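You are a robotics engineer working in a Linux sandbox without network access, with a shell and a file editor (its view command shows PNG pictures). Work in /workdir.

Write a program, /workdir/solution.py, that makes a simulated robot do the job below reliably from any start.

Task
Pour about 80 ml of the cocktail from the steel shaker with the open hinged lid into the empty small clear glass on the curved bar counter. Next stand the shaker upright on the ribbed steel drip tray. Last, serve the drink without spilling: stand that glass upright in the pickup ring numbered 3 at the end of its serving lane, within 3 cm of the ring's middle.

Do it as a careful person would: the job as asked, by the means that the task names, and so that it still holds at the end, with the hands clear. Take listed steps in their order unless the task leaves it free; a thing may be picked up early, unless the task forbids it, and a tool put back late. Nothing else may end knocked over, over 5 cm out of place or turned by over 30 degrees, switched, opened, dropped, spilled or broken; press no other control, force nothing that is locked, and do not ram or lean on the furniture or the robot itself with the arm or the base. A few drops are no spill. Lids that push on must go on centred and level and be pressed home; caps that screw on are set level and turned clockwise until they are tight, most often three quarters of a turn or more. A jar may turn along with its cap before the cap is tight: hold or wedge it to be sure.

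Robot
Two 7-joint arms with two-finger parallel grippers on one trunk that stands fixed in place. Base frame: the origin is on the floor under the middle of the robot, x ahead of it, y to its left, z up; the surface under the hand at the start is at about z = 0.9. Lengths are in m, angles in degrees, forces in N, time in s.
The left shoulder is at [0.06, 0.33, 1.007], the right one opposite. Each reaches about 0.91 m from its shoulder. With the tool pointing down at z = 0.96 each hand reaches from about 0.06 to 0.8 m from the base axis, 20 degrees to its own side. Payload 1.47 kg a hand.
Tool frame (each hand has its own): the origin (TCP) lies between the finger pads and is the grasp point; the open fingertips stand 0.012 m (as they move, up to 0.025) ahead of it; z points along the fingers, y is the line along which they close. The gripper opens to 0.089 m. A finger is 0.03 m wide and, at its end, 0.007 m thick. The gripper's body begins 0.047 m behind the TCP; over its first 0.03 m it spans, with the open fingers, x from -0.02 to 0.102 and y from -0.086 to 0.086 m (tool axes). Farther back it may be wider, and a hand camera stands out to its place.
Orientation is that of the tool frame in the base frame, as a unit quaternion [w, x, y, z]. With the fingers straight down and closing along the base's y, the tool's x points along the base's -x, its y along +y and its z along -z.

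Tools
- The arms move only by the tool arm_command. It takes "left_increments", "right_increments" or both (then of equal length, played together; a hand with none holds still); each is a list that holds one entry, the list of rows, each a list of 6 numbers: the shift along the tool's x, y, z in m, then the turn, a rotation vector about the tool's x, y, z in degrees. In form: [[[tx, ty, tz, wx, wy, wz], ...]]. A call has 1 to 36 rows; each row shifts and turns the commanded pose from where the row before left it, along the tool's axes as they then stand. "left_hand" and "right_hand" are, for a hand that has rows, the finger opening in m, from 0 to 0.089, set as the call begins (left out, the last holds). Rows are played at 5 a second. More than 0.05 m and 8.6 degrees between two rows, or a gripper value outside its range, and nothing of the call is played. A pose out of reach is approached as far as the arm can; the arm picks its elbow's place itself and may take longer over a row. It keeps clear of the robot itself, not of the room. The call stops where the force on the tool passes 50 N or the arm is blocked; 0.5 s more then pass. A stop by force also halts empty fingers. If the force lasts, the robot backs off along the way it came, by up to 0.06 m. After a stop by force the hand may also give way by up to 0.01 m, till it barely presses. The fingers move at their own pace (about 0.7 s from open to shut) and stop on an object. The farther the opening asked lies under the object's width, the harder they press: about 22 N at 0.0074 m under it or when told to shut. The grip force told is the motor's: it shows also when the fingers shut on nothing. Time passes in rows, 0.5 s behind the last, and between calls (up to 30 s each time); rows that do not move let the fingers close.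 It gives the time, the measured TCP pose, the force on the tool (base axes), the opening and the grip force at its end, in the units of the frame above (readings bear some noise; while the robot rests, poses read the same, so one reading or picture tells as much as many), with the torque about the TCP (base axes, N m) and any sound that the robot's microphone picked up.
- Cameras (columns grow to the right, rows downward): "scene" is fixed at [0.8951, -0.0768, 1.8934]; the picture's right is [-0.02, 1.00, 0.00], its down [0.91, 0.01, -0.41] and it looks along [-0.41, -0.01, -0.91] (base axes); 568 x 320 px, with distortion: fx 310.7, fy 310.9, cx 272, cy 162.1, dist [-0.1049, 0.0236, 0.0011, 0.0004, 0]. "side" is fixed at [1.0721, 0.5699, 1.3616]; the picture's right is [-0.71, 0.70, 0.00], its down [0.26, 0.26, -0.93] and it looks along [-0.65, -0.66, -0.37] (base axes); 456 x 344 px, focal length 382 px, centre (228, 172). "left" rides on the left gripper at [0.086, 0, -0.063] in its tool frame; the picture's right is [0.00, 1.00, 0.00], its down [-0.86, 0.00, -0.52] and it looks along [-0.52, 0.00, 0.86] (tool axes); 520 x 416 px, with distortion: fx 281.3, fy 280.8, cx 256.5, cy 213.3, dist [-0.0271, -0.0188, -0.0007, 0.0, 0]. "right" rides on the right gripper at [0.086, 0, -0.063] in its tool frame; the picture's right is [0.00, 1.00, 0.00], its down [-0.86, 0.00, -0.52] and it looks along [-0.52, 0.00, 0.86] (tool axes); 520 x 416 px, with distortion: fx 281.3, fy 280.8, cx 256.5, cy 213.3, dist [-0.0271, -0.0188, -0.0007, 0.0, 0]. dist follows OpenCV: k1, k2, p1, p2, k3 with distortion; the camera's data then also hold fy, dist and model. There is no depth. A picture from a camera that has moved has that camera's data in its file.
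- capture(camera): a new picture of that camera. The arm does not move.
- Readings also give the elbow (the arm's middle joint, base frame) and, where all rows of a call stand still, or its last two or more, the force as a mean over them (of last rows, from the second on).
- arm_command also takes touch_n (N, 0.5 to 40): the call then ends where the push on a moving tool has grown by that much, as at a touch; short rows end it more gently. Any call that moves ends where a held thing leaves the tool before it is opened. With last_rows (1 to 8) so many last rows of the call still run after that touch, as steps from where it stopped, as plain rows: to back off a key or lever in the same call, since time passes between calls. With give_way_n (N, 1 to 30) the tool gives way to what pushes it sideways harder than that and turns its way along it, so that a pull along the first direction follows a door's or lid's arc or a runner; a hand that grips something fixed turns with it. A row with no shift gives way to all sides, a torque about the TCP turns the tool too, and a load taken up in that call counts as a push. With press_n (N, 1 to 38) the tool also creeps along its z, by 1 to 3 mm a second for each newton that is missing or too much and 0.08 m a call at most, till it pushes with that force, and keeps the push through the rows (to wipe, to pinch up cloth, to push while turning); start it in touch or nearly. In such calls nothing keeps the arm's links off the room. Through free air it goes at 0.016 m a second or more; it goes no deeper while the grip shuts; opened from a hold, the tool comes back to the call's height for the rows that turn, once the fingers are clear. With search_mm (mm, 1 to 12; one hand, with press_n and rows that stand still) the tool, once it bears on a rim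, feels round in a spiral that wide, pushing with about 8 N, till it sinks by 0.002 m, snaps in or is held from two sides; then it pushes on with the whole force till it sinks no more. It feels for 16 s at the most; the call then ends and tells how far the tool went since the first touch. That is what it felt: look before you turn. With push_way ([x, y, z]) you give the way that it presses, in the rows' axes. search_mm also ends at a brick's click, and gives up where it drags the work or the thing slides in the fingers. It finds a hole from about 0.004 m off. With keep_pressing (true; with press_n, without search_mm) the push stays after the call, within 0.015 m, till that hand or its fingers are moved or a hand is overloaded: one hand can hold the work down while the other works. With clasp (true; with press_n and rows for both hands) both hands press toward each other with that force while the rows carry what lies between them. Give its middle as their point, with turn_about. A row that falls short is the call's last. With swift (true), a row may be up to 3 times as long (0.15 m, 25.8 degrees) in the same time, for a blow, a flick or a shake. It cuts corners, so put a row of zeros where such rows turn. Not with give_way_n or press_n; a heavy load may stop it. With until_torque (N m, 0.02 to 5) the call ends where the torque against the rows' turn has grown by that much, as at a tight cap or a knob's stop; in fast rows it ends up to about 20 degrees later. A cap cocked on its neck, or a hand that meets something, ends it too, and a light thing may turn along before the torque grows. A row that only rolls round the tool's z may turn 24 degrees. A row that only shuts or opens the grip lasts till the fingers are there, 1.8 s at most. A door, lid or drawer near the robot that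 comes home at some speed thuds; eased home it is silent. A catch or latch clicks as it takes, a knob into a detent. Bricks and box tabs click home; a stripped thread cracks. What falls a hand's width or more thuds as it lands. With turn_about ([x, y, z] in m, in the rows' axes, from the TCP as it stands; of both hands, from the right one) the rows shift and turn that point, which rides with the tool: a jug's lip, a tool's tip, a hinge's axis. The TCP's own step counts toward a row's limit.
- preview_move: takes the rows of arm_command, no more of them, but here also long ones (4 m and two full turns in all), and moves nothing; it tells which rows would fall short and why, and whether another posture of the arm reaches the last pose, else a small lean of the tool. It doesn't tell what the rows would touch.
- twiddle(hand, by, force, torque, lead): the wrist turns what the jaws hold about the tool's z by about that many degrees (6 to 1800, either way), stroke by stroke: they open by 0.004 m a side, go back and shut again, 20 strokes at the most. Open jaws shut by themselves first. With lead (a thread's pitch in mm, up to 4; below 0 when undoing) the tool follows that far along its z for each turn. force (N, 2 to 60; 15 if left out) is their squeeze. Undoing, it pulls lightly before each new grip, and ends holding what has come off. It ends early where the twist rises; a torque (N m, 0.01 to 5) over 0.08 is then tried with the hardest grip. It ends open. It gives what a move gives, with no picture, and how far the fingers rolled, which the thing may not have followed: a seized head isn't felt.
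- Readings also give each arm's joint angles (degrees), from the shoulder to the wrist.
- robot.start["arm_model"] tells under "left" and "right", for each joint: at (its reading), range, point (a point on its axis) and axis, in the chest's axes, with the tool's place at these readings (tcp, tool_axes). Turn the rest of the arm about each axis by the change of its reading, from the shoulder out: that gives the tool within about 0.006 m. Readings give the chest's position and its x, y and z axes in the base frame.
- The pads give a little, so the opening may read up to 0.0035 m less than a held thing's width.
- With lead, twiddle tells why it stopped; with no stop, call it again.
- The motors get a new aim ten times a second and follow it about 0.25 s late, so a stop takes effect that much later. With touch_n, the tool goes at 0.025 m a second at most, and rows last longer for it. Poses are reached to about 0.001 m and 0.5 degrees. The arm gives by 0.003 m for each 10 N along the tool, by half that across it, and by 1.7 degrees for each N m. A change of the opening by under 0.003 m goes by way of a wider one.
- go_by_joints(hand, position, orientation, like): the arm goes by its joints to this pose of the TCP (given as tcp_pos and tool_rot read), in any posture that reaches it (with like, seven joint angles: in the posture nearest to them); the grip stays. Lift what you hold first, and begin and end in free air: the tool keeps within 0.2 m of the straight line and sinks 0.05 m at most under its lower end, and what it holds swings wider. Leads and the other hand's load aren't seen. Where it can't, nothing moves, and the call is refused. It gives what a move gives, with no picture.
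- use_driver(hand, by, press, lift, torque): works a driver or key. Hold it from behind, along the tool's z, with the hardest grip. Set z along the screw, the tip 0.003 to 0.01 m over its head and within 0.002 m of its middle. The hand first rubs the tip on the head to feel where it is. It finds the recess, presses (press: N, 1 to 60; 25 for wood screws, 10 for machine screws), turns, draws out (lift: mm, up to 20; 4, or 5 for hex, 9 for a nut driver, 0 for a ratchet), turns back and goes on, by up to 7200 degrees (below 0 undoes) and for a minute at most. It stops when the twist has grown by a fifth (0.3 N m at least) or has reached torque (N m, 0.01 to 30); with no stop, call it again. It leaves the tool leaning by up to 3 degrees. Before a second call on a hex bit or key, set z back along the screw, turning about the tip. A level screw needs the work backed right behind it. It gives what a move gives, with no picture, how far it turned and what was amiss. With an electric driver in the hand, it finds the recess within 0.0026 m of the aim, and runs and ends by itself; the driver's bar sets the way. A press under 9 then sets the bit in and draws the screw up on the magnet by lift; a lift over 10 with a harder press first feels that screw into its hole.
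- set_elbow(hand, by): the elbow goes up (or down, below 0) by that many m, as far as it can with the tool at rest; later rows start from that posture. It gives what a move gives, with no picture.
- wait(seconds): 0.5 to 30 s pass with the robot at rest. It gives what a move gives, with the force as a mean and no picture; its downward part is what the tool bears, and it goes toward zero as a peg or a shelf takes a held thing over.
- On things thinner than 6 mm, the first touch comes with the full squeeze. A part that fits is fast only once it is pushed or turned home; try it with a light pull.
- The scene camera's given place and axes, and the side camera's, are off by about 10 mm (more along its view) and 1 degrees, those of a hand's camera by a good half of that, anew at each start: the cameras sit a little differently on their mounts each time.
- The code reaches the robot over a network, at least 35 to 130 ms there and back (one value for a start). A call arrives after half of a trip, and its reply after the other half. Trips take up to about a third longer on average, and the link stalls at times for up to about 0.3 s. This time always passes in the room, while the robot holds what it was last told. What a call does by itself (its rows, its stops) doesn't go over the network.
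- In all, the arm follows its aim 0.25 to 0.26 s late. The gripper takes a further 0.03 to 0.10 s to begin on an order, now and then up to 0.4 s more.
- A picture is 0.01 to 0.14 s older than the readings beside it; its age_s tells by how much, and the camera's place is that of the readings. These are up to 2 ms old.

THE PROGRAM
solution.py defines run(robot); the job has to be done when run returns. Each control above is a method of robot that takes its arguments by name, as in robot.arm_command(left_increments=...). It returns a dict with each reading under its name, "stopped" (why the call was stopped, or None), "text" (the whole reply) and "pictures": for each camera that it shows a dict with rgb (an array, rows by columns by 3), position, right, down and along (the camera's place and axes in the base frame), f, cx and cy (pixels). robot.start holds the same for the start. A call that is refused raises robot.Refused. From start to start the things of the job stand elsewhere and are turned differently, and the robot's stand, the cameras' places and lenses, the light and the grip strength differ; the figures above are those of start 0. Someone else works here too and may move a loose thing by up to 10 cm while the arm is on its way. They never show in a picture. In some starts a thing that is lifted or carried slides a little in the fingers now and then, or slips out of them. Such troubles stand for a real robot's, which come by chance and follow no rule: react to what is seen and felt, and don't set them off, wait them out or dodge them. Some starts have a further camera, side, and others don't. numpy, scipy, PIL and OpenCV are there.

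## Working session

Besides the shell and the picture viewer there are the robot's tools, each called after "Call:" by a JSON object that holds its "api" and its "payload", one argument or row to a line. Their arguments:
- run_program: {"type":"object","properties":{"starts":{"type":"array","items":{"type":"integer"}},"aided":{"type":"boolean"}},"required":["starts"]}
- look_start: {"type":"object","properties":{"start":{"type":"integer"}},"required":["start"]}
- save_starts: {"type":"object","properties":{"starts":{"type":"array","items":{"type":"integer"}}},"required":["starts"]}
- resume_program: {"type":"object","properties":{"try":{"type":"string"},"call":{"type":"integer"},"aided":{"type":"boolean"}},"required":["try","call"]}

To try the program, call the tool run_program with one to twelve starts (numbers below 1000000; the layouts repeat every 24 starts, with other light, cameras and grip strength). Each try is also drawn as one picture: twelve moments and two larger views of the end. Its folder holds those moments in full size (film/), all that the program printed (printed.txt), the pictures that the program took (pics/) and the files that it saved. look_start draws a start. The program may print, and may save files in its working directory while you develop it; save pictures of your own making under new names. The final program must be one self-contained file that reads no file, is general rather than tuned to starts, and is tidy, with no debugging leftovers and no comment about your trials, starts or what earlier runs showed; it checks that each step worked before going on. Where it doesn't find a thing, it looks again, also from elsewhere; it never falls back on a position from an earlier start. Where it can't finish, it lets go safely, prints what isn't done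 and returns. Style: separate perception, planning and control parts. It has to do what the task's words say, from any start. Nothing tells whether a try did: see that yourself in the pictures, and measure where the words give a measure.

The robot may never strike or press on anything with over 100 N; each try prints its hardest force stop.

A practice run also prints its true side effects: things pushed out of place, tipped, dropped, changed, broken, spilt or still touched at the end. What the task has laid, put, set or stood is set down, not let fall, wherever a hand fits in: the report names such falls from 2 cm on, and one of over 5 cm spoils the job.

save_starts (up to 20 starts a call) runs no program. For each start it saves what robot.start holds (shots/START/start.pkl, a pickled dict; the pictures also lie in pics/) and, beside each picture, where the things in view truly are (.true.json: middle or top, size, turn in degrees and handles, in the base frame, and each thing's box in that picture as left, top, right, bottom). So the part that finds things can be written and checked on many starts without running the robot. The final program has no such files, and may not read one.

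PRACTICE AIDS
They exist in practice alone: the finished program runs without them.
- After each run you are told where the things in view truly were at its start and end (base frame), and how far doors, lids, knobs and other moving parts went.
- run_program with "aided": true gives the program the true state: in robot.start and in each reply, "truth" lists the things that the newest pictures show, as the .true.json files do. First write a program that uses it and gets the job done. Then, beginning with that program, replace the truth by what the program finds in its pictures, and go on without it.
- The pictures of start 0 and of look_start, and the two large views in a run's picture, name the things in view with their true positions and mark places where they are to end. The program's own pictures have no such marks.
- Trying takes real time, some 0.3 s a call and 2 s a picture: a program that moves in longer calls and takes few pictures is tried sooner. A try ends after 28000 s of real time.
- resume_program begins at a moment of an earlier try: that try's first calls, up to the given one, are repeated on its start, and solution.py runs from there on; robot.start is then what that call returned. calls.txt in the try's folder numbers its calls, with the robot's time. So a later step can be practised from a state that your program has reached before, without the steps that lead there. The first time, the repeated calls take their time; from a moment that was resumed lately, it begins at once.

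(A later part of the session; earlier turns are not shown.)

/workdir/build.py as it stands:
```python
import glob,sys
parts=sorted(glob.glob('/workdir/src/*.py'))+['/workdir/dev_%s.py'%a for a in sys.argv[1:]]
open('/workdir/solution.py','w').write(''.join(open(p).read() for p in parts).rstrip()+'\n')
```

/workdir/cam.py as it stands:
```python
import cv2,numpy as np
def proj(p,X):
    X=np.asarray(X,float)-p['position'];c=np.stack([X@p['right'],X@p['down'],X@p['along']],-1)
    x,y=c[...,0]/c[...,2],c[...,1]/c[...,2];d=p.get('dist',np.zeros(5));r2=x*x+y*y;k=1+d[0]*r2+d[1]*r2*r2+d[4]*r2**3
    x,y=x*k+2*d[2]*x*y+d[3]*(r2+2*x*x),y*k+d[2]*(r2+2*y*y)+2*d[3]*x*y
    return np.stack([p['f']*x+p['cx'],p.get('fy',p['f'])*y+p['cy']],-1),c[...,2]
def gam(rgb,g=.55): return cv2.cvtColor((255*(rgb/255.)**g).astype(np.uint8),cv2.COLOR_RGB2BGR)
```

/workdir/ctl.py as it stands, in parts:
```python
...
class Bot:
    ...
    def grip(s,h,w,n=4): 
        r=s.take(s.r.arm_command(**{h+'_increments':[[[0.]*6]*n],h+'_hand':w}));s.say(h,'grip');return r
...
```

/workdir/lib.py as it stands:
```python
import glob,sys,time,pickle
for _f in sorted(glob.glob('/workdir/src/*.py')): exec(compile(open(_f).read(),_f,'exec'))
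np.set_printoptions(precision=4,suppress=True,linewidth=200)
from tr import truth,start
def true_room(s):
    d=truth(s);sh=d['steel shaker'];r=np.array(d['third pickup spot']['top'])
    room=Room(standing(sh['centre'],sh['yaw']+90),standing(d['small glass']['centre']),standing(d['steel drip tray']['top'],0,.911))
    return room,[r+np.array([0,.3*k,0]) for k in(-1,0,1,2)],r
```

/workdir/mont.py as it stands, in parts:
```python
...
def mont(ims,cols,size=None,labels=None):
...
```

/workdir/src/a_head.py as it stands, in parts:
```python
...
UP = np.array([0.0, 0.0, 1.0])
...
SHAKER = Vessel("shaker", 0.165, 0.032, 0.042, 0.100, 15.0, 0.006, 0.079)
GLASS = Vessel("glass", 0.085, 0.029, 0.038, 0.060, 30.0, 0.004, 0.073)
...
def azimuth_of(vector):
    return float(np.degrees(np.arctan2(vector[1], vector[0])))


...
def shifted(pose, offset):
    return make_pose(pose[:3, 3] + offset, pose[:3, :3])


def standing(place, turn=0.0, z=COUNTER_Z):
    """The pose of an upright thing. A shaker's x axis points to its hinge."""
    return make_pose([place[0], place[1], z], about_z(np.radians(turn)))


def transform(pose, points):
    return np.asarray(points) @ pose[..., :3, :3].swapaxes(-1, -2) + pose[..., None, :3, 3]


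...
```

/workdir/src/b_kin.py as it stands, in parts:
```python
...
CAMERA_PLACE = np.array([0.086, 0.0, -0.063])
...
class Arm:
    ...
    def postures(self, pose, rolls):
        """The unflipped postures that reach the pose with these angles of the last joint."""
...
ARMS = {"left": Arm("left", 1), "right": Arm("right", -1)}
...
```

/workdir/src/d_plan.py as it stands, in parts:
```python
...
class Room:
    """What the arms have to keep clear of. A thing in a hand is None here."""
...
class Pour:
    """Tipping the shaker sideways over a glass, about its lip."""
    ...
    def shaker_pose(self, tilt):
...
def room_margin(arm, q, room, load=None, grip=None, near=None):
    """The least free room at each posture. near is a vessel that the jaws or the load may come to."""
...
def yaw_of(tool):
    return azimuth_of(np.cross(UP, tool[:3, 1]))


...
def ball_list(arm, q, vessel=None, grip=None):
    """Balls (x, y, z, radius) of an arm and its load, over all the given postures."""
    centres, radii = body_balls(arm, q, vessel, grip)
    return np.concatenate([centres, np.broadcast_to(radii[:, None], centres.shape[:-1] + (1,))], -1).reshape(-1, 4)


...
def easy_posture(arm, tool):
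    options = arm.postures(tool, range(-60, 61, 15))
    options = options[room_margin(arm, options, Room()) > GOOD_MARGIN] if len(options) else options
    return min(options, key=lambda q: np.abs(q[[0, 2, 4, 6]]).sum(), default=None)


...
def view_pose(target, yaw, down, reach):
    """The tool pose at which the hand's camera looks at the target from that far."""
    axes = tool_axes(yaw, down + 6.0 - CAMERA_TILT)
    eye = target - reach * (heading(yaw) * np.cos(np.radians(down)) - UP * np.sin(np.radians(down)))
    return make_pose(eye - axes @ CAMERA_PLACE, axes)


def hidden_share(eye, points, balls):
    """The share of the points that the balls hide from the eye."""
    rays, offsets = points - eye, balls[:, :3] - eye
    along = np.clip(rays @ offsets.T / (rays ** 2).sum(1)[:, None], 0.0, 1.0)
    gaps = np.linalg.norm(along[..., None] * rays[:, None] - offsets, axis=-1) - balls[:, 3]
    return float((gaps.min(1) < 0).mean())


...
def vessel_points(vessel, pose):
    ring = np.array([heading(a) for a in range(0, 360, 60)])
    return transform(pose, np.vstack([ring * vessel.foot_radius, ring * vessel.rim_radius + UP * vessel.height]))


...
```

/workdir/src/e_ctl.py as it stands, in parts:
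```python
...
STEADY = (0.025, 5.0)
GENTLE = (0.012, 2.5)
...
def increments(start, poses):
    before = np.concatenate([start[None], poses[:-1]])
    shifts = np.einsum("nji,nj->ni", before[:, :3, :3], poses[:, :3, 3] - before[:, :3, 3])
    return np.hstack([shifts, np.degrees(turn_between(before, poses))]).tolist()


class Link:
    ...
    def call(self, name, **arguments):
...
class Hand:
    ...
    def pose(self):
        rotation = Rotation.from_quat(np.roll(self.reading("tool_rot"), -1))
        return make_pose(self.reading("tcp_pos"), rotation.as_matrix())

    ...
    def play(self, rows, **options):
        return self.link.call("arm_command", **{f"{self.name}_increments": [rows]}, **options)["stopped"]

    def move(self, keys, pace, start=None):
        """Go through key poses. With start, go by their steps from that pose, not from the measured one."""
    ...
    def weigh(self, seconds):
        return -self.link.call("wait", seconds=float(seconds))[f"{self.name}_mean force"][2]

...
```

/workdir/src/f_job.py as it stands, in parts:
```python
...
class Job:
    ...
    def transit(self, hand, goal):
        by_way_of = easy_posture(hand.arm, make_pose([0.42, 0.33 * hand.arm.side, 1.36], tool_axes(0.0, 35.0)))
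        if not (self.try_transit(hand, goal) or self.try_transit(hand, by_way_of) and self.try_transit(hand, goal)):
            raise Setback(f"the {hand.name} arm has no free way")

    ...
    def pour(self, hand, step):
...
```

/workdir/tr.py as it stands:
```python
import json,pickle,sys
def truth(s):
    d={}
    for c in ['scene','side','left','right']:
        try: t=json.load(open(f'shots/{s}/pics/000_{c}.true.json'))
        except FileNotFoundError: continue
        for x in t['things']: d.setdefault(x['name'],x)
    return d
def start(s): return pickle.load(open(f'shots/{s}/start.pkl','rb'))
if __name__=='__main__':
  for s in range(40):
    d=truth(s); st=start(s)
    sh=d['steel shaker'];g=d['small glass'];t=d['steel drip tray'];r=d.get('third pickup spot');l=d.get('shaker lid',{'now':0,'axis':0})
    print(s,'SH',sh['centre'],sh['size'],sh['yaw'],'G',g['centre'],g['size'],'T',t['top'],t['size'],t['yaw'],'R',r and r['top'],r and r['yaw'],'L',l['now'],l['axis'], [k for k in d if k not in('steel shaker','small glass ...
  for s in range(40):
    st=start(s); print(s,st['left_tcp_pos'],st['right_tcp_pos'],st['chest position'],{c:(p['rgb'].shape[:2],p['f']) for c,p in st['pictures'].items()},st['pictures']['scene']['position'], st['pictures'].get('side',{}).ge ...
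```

```bash
cd /workdir && cat > dev_x1.py <<'PYEOF'
def _run(robot):
    j=Job(robot);R,W=j.hands['right'],j.hands['left']
    R.load=SHAKER;R.grip=np.array([[-0.1029,-0.2374,0.966,-0.0956],[-0.9269,0.3753,-0.0065,0.001],[-0.361,-0.896,-0.2586,0.0322],[0,0,0,1.]])
    R.grip[:3,:3]=Rotation.from_matrix(R.grip[:3,:3]).as_matrix()
    G=standing([.681,.06]);j.room=Room(None,G,standing([.51,-.231],0,.911))
    S=R.pose@R.grip;pour=Pour(G,yaw_of(R.pose)-90,azimuth_of(S[:3,0]))
    tool=lambda t:pour.shaker_pose(t)@np.linalg.inv(R.grip)
    T=view_pose(np.array([.681,.06,.925]),-100,38,.21);q=easy_posture(W.arm,shifted(T,UP*.12))
    j.transit(W,q);W.move([T],STEADY)
    R.move([tool(t) for t in np.linspace(0,72,25)],GENTLE)
    st=dict(t=72.)
    def rows(ts):
        P=np.array([tool(t) for t in ts]);R.play(increments(tool(st['t']),P));st['t']=ts[-1]
    def pic():
        p=j.link.call('capture',camera='left')['pictures']['left'];robot.log[-1]['tilt']=st['t']
        a=p['rgb'][120:300,170:340].astype(int);return int(((a[...,0]-a[...,2]>14)&(a[...,0]<150)).sum())
    def series(ws):
        for w in ws:
            pic();R.weigh(w)
        return pic()
    R.weigh(10);n0=pic();rows([73,74,74.5,75]);print(n0)
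    for k in range(12):
        rows([st['t']+.3]);n=pic()
        if n>n0+60: break
    print('onset',st['t'],n)
    n0=series([.5,.5,.5,1,1,2,4,8])
    for k in range(3): rows([st['t']+.4]);n=series([1])
    print(n0,n)
    t=st['t'];rows([t+1.5,t+3,t+1.5,t]);print('kick',series([.5,.5,1,2,5]))
    t=st['t'];rows([t+2,t+3.5,t+2,t+.5]);print('kick',series([.5,.5,1,2,5]))
    t=st['t'];rows([t+2,t+4,t+2,t+1]);print('kick',series([.5,.5,1,2,5]))
    for k in range(8): rows([st['t']+.4]);n=series([1])
    print(st['t'],series([2,5]));print(R.weigh(20))
PYEOF
python build.py aided gauge rec x1
```

```text
(no output)
```

Call:
{"api": "resume_program", "payload": {
  "try": "runs/009_start48",
  "call": 73,
  "aided": true
}}

```text
start 48: the program ran to its end; ended at 140 s after 0 calls; force stops 0; side effects: shaker is still touched; picture: runs/010_start48/film.png
truly, at the start (base frame, m): steel shaker middle [0.503, 0.182, 0.983], turned 95.0 degrees; small glass middle [0.669, -0.293, 0.943], turned 104.0 degrees; steel drip tray top [0.51, -0.231, 0.91], turned -90.0 degrees; third pickup spot top [0.792, 0.124, 0.9], turned 174.0 degrees; shaker lid middle [0.432, 0.176, 1.112], turned to 115.2 degrees (shut 0.0, open 120.0); steel drip tray middle [0.51, -0.231, 0.905], turned -90.0 degrees
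truly, at the end (base frame, m): steel shaker middle [0.571, 0.149, 1.014], turned 73.0 degrees; small glass middle [0.681, 0.06, 0.943], turned 142.0 degrees; steel drip tray top [0.51, -0.231, 0.91], turned -90.0 degrees; third pickup spot top [0.792, 0.124, 0.9], turned 174.0 degrees; shaker lid middle [0.502, 0.17, 1.142], turned to 115.4 degrees (shut 0.0, open 120.0); steel drip tray middle [0.51, -0.231, 0.905], turned -90.0 degrees
truly, parts that move: shaker lid turns from 0 (shut) to 120 (open) degrees: 115.2 at the start, 115.2 to 115.4 on the way, 115.4 at the end
Traceback (most recent call last):
  File "solution.py", line 1250, in run
    try: _run(r)
         ~~~~^^^
  File "solution.py", line 1262, in _run
    j.transit(W,q);W.move([T],STEADY)
    ~~~~~~~~~^^^^^
  File "solution.py", line 930, in transit
    if not (self.try_transit(hand, goal) or self.try_transit(hand, by_way_of) and self.try_transit(hand, goal)):
            ~~~~~~~~~~~~~~~~^^^^^^^^^^^^
  File "solution.py", line 921, in try_transit
    if span(hand.pose, hand.arm.pose(goal), 0.015, 4.0) < 1 and np.abs(hand.posture - goal).max() < 0.3:
                       ~~~~~~~~~~~~~^^^^^^
  File "solution.py", line 202, in pose
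    pose[..., :3, :3], pose[..., :3, 3] = self.links(q)["tool"]
                                          ~~~~~~~~~~^^^
  File "solution.py", line 187, in links
    q = np.asarray(q) * self.sense
        ~~~~~~~~~~~~~~^~~~~~~~~~~~
TypeError: unsupported operand type(s) for *: 'NoneType' and 'float'
sim 140 s, real 0 s, cpu 0 s, 1 calls
```

```bash
cd /workdir && python - <<'PYEOF'
from lib import *
L=pickle.load(open('runs/009_start48/log.pkl','rb'))
g=L[73]['job']['loads']['right'][1];R=ARMS['right'];A=ARMS['left']
B=np.vstack([ball_list(R,np.radians(L[i]['state']['right_joint angles']),SHAKER,g) for i in(73,74,96)])
room=Room(None,standing([.681,.06]),None,B)
for yaw in(-50,-60,-70,-80,-90):
  for down,reach in((38,.21),(40,.25),(45,.25),(35,.3)):
    T=view_pose(np.array([.681,.06,.925]),yaw,down,reach);Q=A.postures(T,range(-120,121,10))
    if len(Q):
        m=room_margin(A,Q,room);print(yaw,down,reach,m.max().round(3),np.degrees(Q[m.argmax()]).round(),hidden_share(transform(T,[CAMERA_PLACE])[0],vessel_points(GLASS,room.glass)[:6]+UP*.02,B))
PYEOF
```

```text
-50 38 0.21 -0.046 [ -71.   78.   91.  141.   22.  -20. -100.] 1.0
-50 40 0.25 -0.052 [ 103.  -61. -101.  142.  -46.  -17.  -30.] 1.0
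-50 45 0.25 -0.054 [ -84.  -33.   80.  137.  117.   72. -120.] 1.0
-50 35 0.3 -0.04 [-87.  69.  78. 143. -75. -14. -10.] 1.0
-60 38 0.21 -0.062 [ 20.  47. -37. 107. -65. -87.  40.] 0.0
-60 40 0.25 -0.059 [-80.  96.  89. 130. -66.  20. -30.] 0.3333333333333333
-60 45 0.25 -0.065 [-77. 102.  96. 127. -77.  34. -20.] 0.5
-60 35 0.3 -0.034 [-89.  92.  89. 137. -43.  16. -50.] 0.3333333333333333
-70 38 0.21 -0.051 [ -30.   55.   29.   84. -112.  -59.   50.] 0.0
-70 40 0.25 -0.041 [104. -90. -89. 120. -33.  30. -60.] 0.0
-70 45 0.25 -0.045 [106. -89. -86. 118. -41.  34. -50.] 0.0
-70 35 0.3 -0.011 [-83.  91.  92. 123. -22.  32. -70.] 0.0
-80 38 0.21 -0.029 [ -51.   48.   58.  102.   50.   53. -120.] 0.0
-80 40 0.25 -0.017 [-67.  91.  94. 104. -25.  47. -70.] 0.0
-80 45 0.25 -0.02 [-65.  93.  98. 102. -36.  52. -60.] 0.0
-80 35 0.3 0.018 [-73.  77.  86. 104.   4.  49. -90.] 0.0
-90 38 0.21 -0.006 [ -51.   71.   73.   86.   15.   59. -100.] 0.0
-90 40 0.25 0.008 [-56.  88.  92.  83. -16.  64. -80.] 0.0
-90 45 0.25 0.004 [-55.  80.  88.  83. -12.  64. -80.] 0.0
-90 35 0.3 0.045 [ -55.   68.   71.   79.   19.   72. -100.] 0.0
```

```bash
cd /workdir && python - <<'PYEOF'
s=open('dev_x1.py').read()
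s=s.replace("""    T=view_pose(np.array([.681,.06,.925]),-100,38,.21);q=easy_posture(W.arm,shifted(T,UP*.12))
    j.transit(W,q);W.move([T],STEADY)
""","""    j.transit(W,np.radians([-55,68,71,79,19,72,-100]))
""").replace("a=p['rgb'][120:300,170:340]","a=p['rgb'][150:215,225:290]").replace("n>n0+60","n>n0+40")
open('dev_x1.py','w').write(s)
PYEOF
python build.py aided gauge rec x1
```

```text
(no output)
```

Call:
{"api": "resume_program", "payload": {
  "try": "runs/009_start48",
  "call": 73,
  "aided": true
}}

```text
start 48: the program ran to its end; ended at 289 s after 115 calls; force stops 0; side effects: shaker tipped; shaker is still touched; picture: runs/011_start48/film.png
truly, at the start (base frame, m): steel shaker middle [0.503, 0.182, 0.983], turned 95.0 degrees; small glass middle [0.669, -0.293, 0.943], turned 104.0 degrees; steel drip tray top [0.51, -0.231, 0.91], turned -90.0 degrees; third pickup spot top [0.792, 0.124, 0.9], turned 174.0 degrees; shaker lid middle [0.432, 0.176, 1.112], turned to 115.2 degrees (shut 0.0, open 120.0); steel drip tray middle [0.51, -0.231, 0.905], turned -90.0 degrees
truly, at the end (base frame, m): steel shaker middle [0.601, 0.124, 1.038], turned 55.0 degrees; small glass middle [0.681, 0.06, 0.943], turned 142.0 degrees; steel drip tray top [0.51, -0.231, 0.91], turned -90.0 degrees; third pickup spot top [0.792, 0.124, 0.9], turned 174.0 degrees; shaker lid middle [0.678, 0.029, 1.121], turned to 112.3 degrees (shut 0.0, open 120.0); steel drip tray middle [0.51, -0.231, 0.905], turned -90.0 degrees
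truly, parts that move: shaker lid turns from 0 (shut) to 120 (open) degrees: 115.2 at the start, 112.3 to 115.6 on the way, 112.3 at the end
169
onset 75.3 725
777 1510
kick 445
kick 595
kick 650
81.20000000000006 840
2.76
sim 289 s, real 1030 s, cpu 2 s, 116 calls
```

```bash
cd /workdir && python - <<'PYEOF'
import pickle
from cam import *;from mont import *
L=pickle.load(open('runs/011_start48/log.pkl','rb'))
P=[(e['state']['time_s'],e['tilt'],e['reply']['pictures']['left']) for e in L if 'tilt' in e]
print(len(P))
cv2.imwrite('v/a.png',mont([gam(p['rgb'][90:220,205:315],.8) for t,a,p in P],11,(165,195),['%.1f %.1f'%(t-150,a) for t,a,p in P]))
PYEOF
```

```text
54
```

View /workdir/v/a.png

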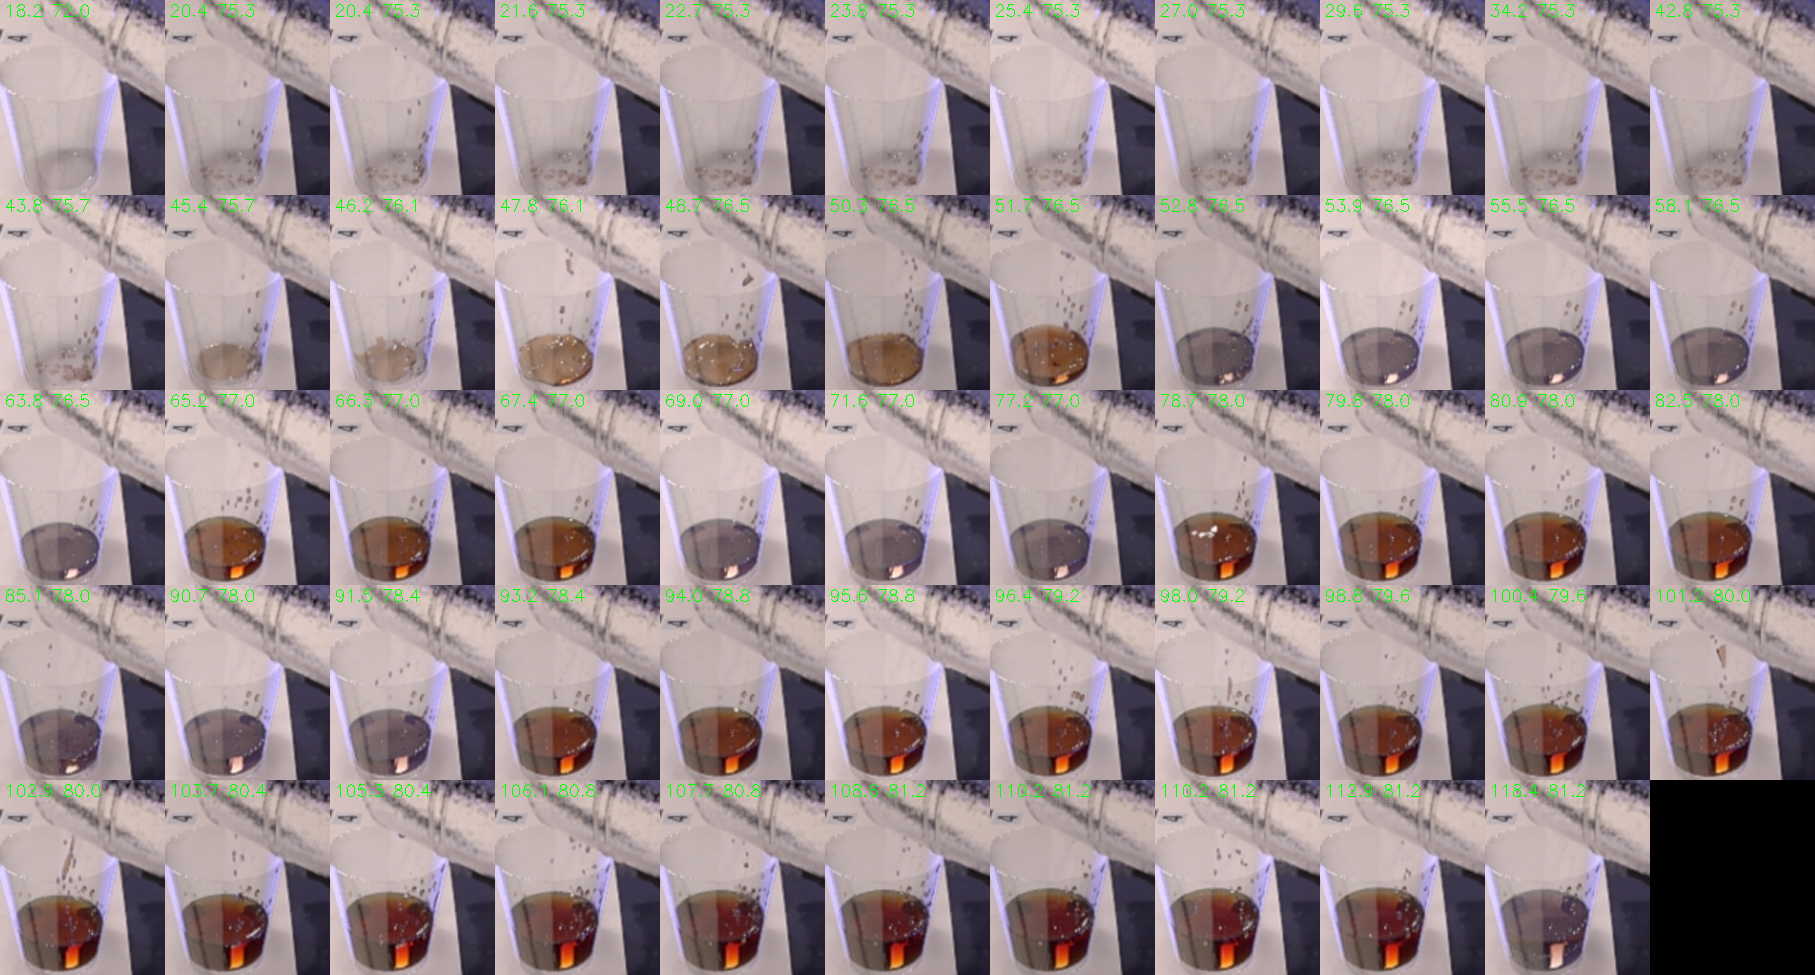

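```bash
cd /workdir && cat > lv.py <<'PYEOF'
import pickle
from lib import *
from cam import *;from mont import *
L=pickle.load(open('runs/011_start48/log.pkl','rb'))
P=[(e['state']['time_s'],e['tilt'],e['reply']['pictures']['left'],e['truth']['steel shaker'],e['state']) for e in L if 'tilt' in e]
def circ(c,z,r,a): return np.c_[c[0]+r*np.cos(a),c[1]+r*np.sin(a),.9+z+0*a]
def score(p,im,c,z,r,a):
    f=lambda rr:ndimage.map_coordinates(im,proj(p,circ(c,z,rr,a))[0].T[::-1],order=1)
    return np.mean(f(r+.0014)-f(r-.0014))
t,a,p,_,_=P[-2];im=p['rgb'].astype(float)[...,2]
far=np.radians(-90+np.linspace(-100,100,41));near=np.radians(90+np.linspace(-90,90,41))
f=lambda x:-(score(p,im,x[:2],x[2],x[3],far)+score(p,im,x[:2],x[4],x[3]-.106*(x[2]-x[4]),near))
r=optimize.differential_evolution(f,[(.671,.691),(.05,.07),(.02,.06),(.026,.035),(.0079,.008)],seed=0,tol=1e-4);x=r.x;print(x,r.fun)
rin=lambda z:x[3]+.106*(z-x[2])
V=lambda z:1e6*np.pi/3*(z-.008)*(rin(z)**2+rin(z)*rin(.008)+rin(.008)**2)
for t,a,p,s,st in P[12:]:
    im=p['rgb'].astype(float)[...,2];zs=np.arange(.006,.05,.0001);sc=[score(p,im,x[:2],z,rin(z),far[8:-8]) for z in zs];z=zs[np.argmax(sc)]
    R=Rotation.from_quat(np.roll(st['right_tool_rot'],-1)).as_matrix()
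    print('%.1f %.1f z %.1f V %.1f  tool %.2f'%(t-150,a,z*1e3,V(z),np.degrees(np.arccos((R@[.966,-.0065,-.2586])[2]))),s['tilt'],s['foot_top_z'])
PYEOF
python lv.py
```

```text
[0.6861 0.0668 0.0381 0.0296 0.008 ] -172.88198941572983
45.4 75.7 z 6.0 V -4.4  tool 75.83 76 [0.959, 1.106]
46.2 76.1 z 6.0 V -4.4  tool 76.26 76 [0.96, 1.106]
47.8 76.1 z 12.5 V 10.1  tool 76.26 76 [0.96, 1.106]
48.7 76.5 z 13.3 V 11.9  tool 76.67 77 [0.961, 1.106]
50.3 76.5 z 13.6 V 12.6  tool 76.67 77 [0.961, 1.106]
51.7 76.5 z 19.9 V 27.4  tool 76.69 77 [0.961, 1.106]
52.8 76.5 z 17.9 V 22.6  tool 76.76 77 [0.961, 1.106]
53.9 76.5 z 18.1 V 23.1  tool 76.76 77 [0.961, 1.106]
55.5 76.5 z 18.0 V 22.8  tool 76.76 77 [0.961, 1.106]
58.1 76.5 z 18.1 V 23.1  tool 76.76 77 [0.961, 1.106]
63.8 76.5 z 18.0 V 22.8  tool 76.76 77 [0.961, 1.106]
65.2 77.0 z 22.9 V 34.7  tool 77.31 77 [0.962, 1.106]
66.3 77.0 z 23.1 V 35.2  tool 77.31 77 [0.962, 1.106]
67.4 77.0 z 23.0 V 34.9  tool 77.31 77 [0.962, 1.106]
69.0 77.0 z 21.0 V 30.0  tool 77.31 77 [0.962, 1.106]
71.6 77.0 z 21.0 V 30.0  tool 77.31 77 [0.962, 1.106]
77.2 77.0 z 21.0 V 30.0  tool 77.31 77 [0.962, 1.106]
78.7 78.0 z 26.3 V 43.2  tool 78.30 78 [0.964, 1.105]
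79.8 78.0 z 26.5 V 43.7  tool 78.30 78 [0.964, 1.105]
80.9 78.0 z 26.6 V 43.9  tool 78.30 78 [0.964, 1.105]
82.5 78.0 z 26.7 V 44.2  tool 78.30 78 [0.964, 1.105]
85.1 78.0 z 24.7 V 39.1  tool 78.30 78 [0.964, 1.105]
90.7 78.0 z 24.8 V 39.4  tool 78.30 78 [0.964, 1.105]
91.5 78.4 z 24.8 V 39.4  tool 78.63 79 [0.965, 1.105]
93.2 78.4 z 27.1 V 45.2  tool 78.63 79 [0.965, 1.105]
94.0 78.8 z 27.2 V 45.5  tool 79.03 79 [0.966, 1.105]
95.6 78.8 z 27.3 V 45.7  tool 79.03 79 [0.966, 1.105]
96.4 79.2 z 27.4 V 46.0  tool 79.40 79 [0.966, 1.105]
98.0 79.2 z 27.8 V 47.0  tool 79.36 79 [0.966, 1.105]
98.8 79.6 z 28.4 V 48.5  tool 79.90 80 [0.967, 1.105]
100.4 79.6 z 29.5 V 51.4  tool 79.83 80 [0.967, 1.105]
101.2 80.0 z 29.7 V 51.9  tool 80.27 80 [0.969, 1.105]
102.9 80.0 z 32.2 V 58.4  tool 80.20 80 [0.968, 1.105]
103.7 80.4 z 33.2 V 61.1  tool 80.27 80 [0.968, 1.105]
105.3 80.4 z 34.6 V 64.8  tool 80.70 81 [0.969, 1.105]
106.1 80.8 z 35.0 V 65.9  tool 80.70 81 [0.969, 1.105]
107.7 80.8 z 36.1 V 68.9  tool 80.70 81 [0.969, 1.105]
108.6 81.2 z 36.4 V 69.7  tool 81.18 81 [0.971, 1.105]
110.2 81.2 z 37.5 V 72.7  tool 81.18 81 [0.971, 1.105]
110.2 81.2 z 37.7 V 73.2  tool 81.18 81 [0.971, 1.105]
112.9 81.2 z 38.1 V 74.3  tool 81.18 81 [0.971, 1.105]
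118.4 81.2 z 36.6 V 70.2  tool 81.18 81 [0.971, 1.105]
```

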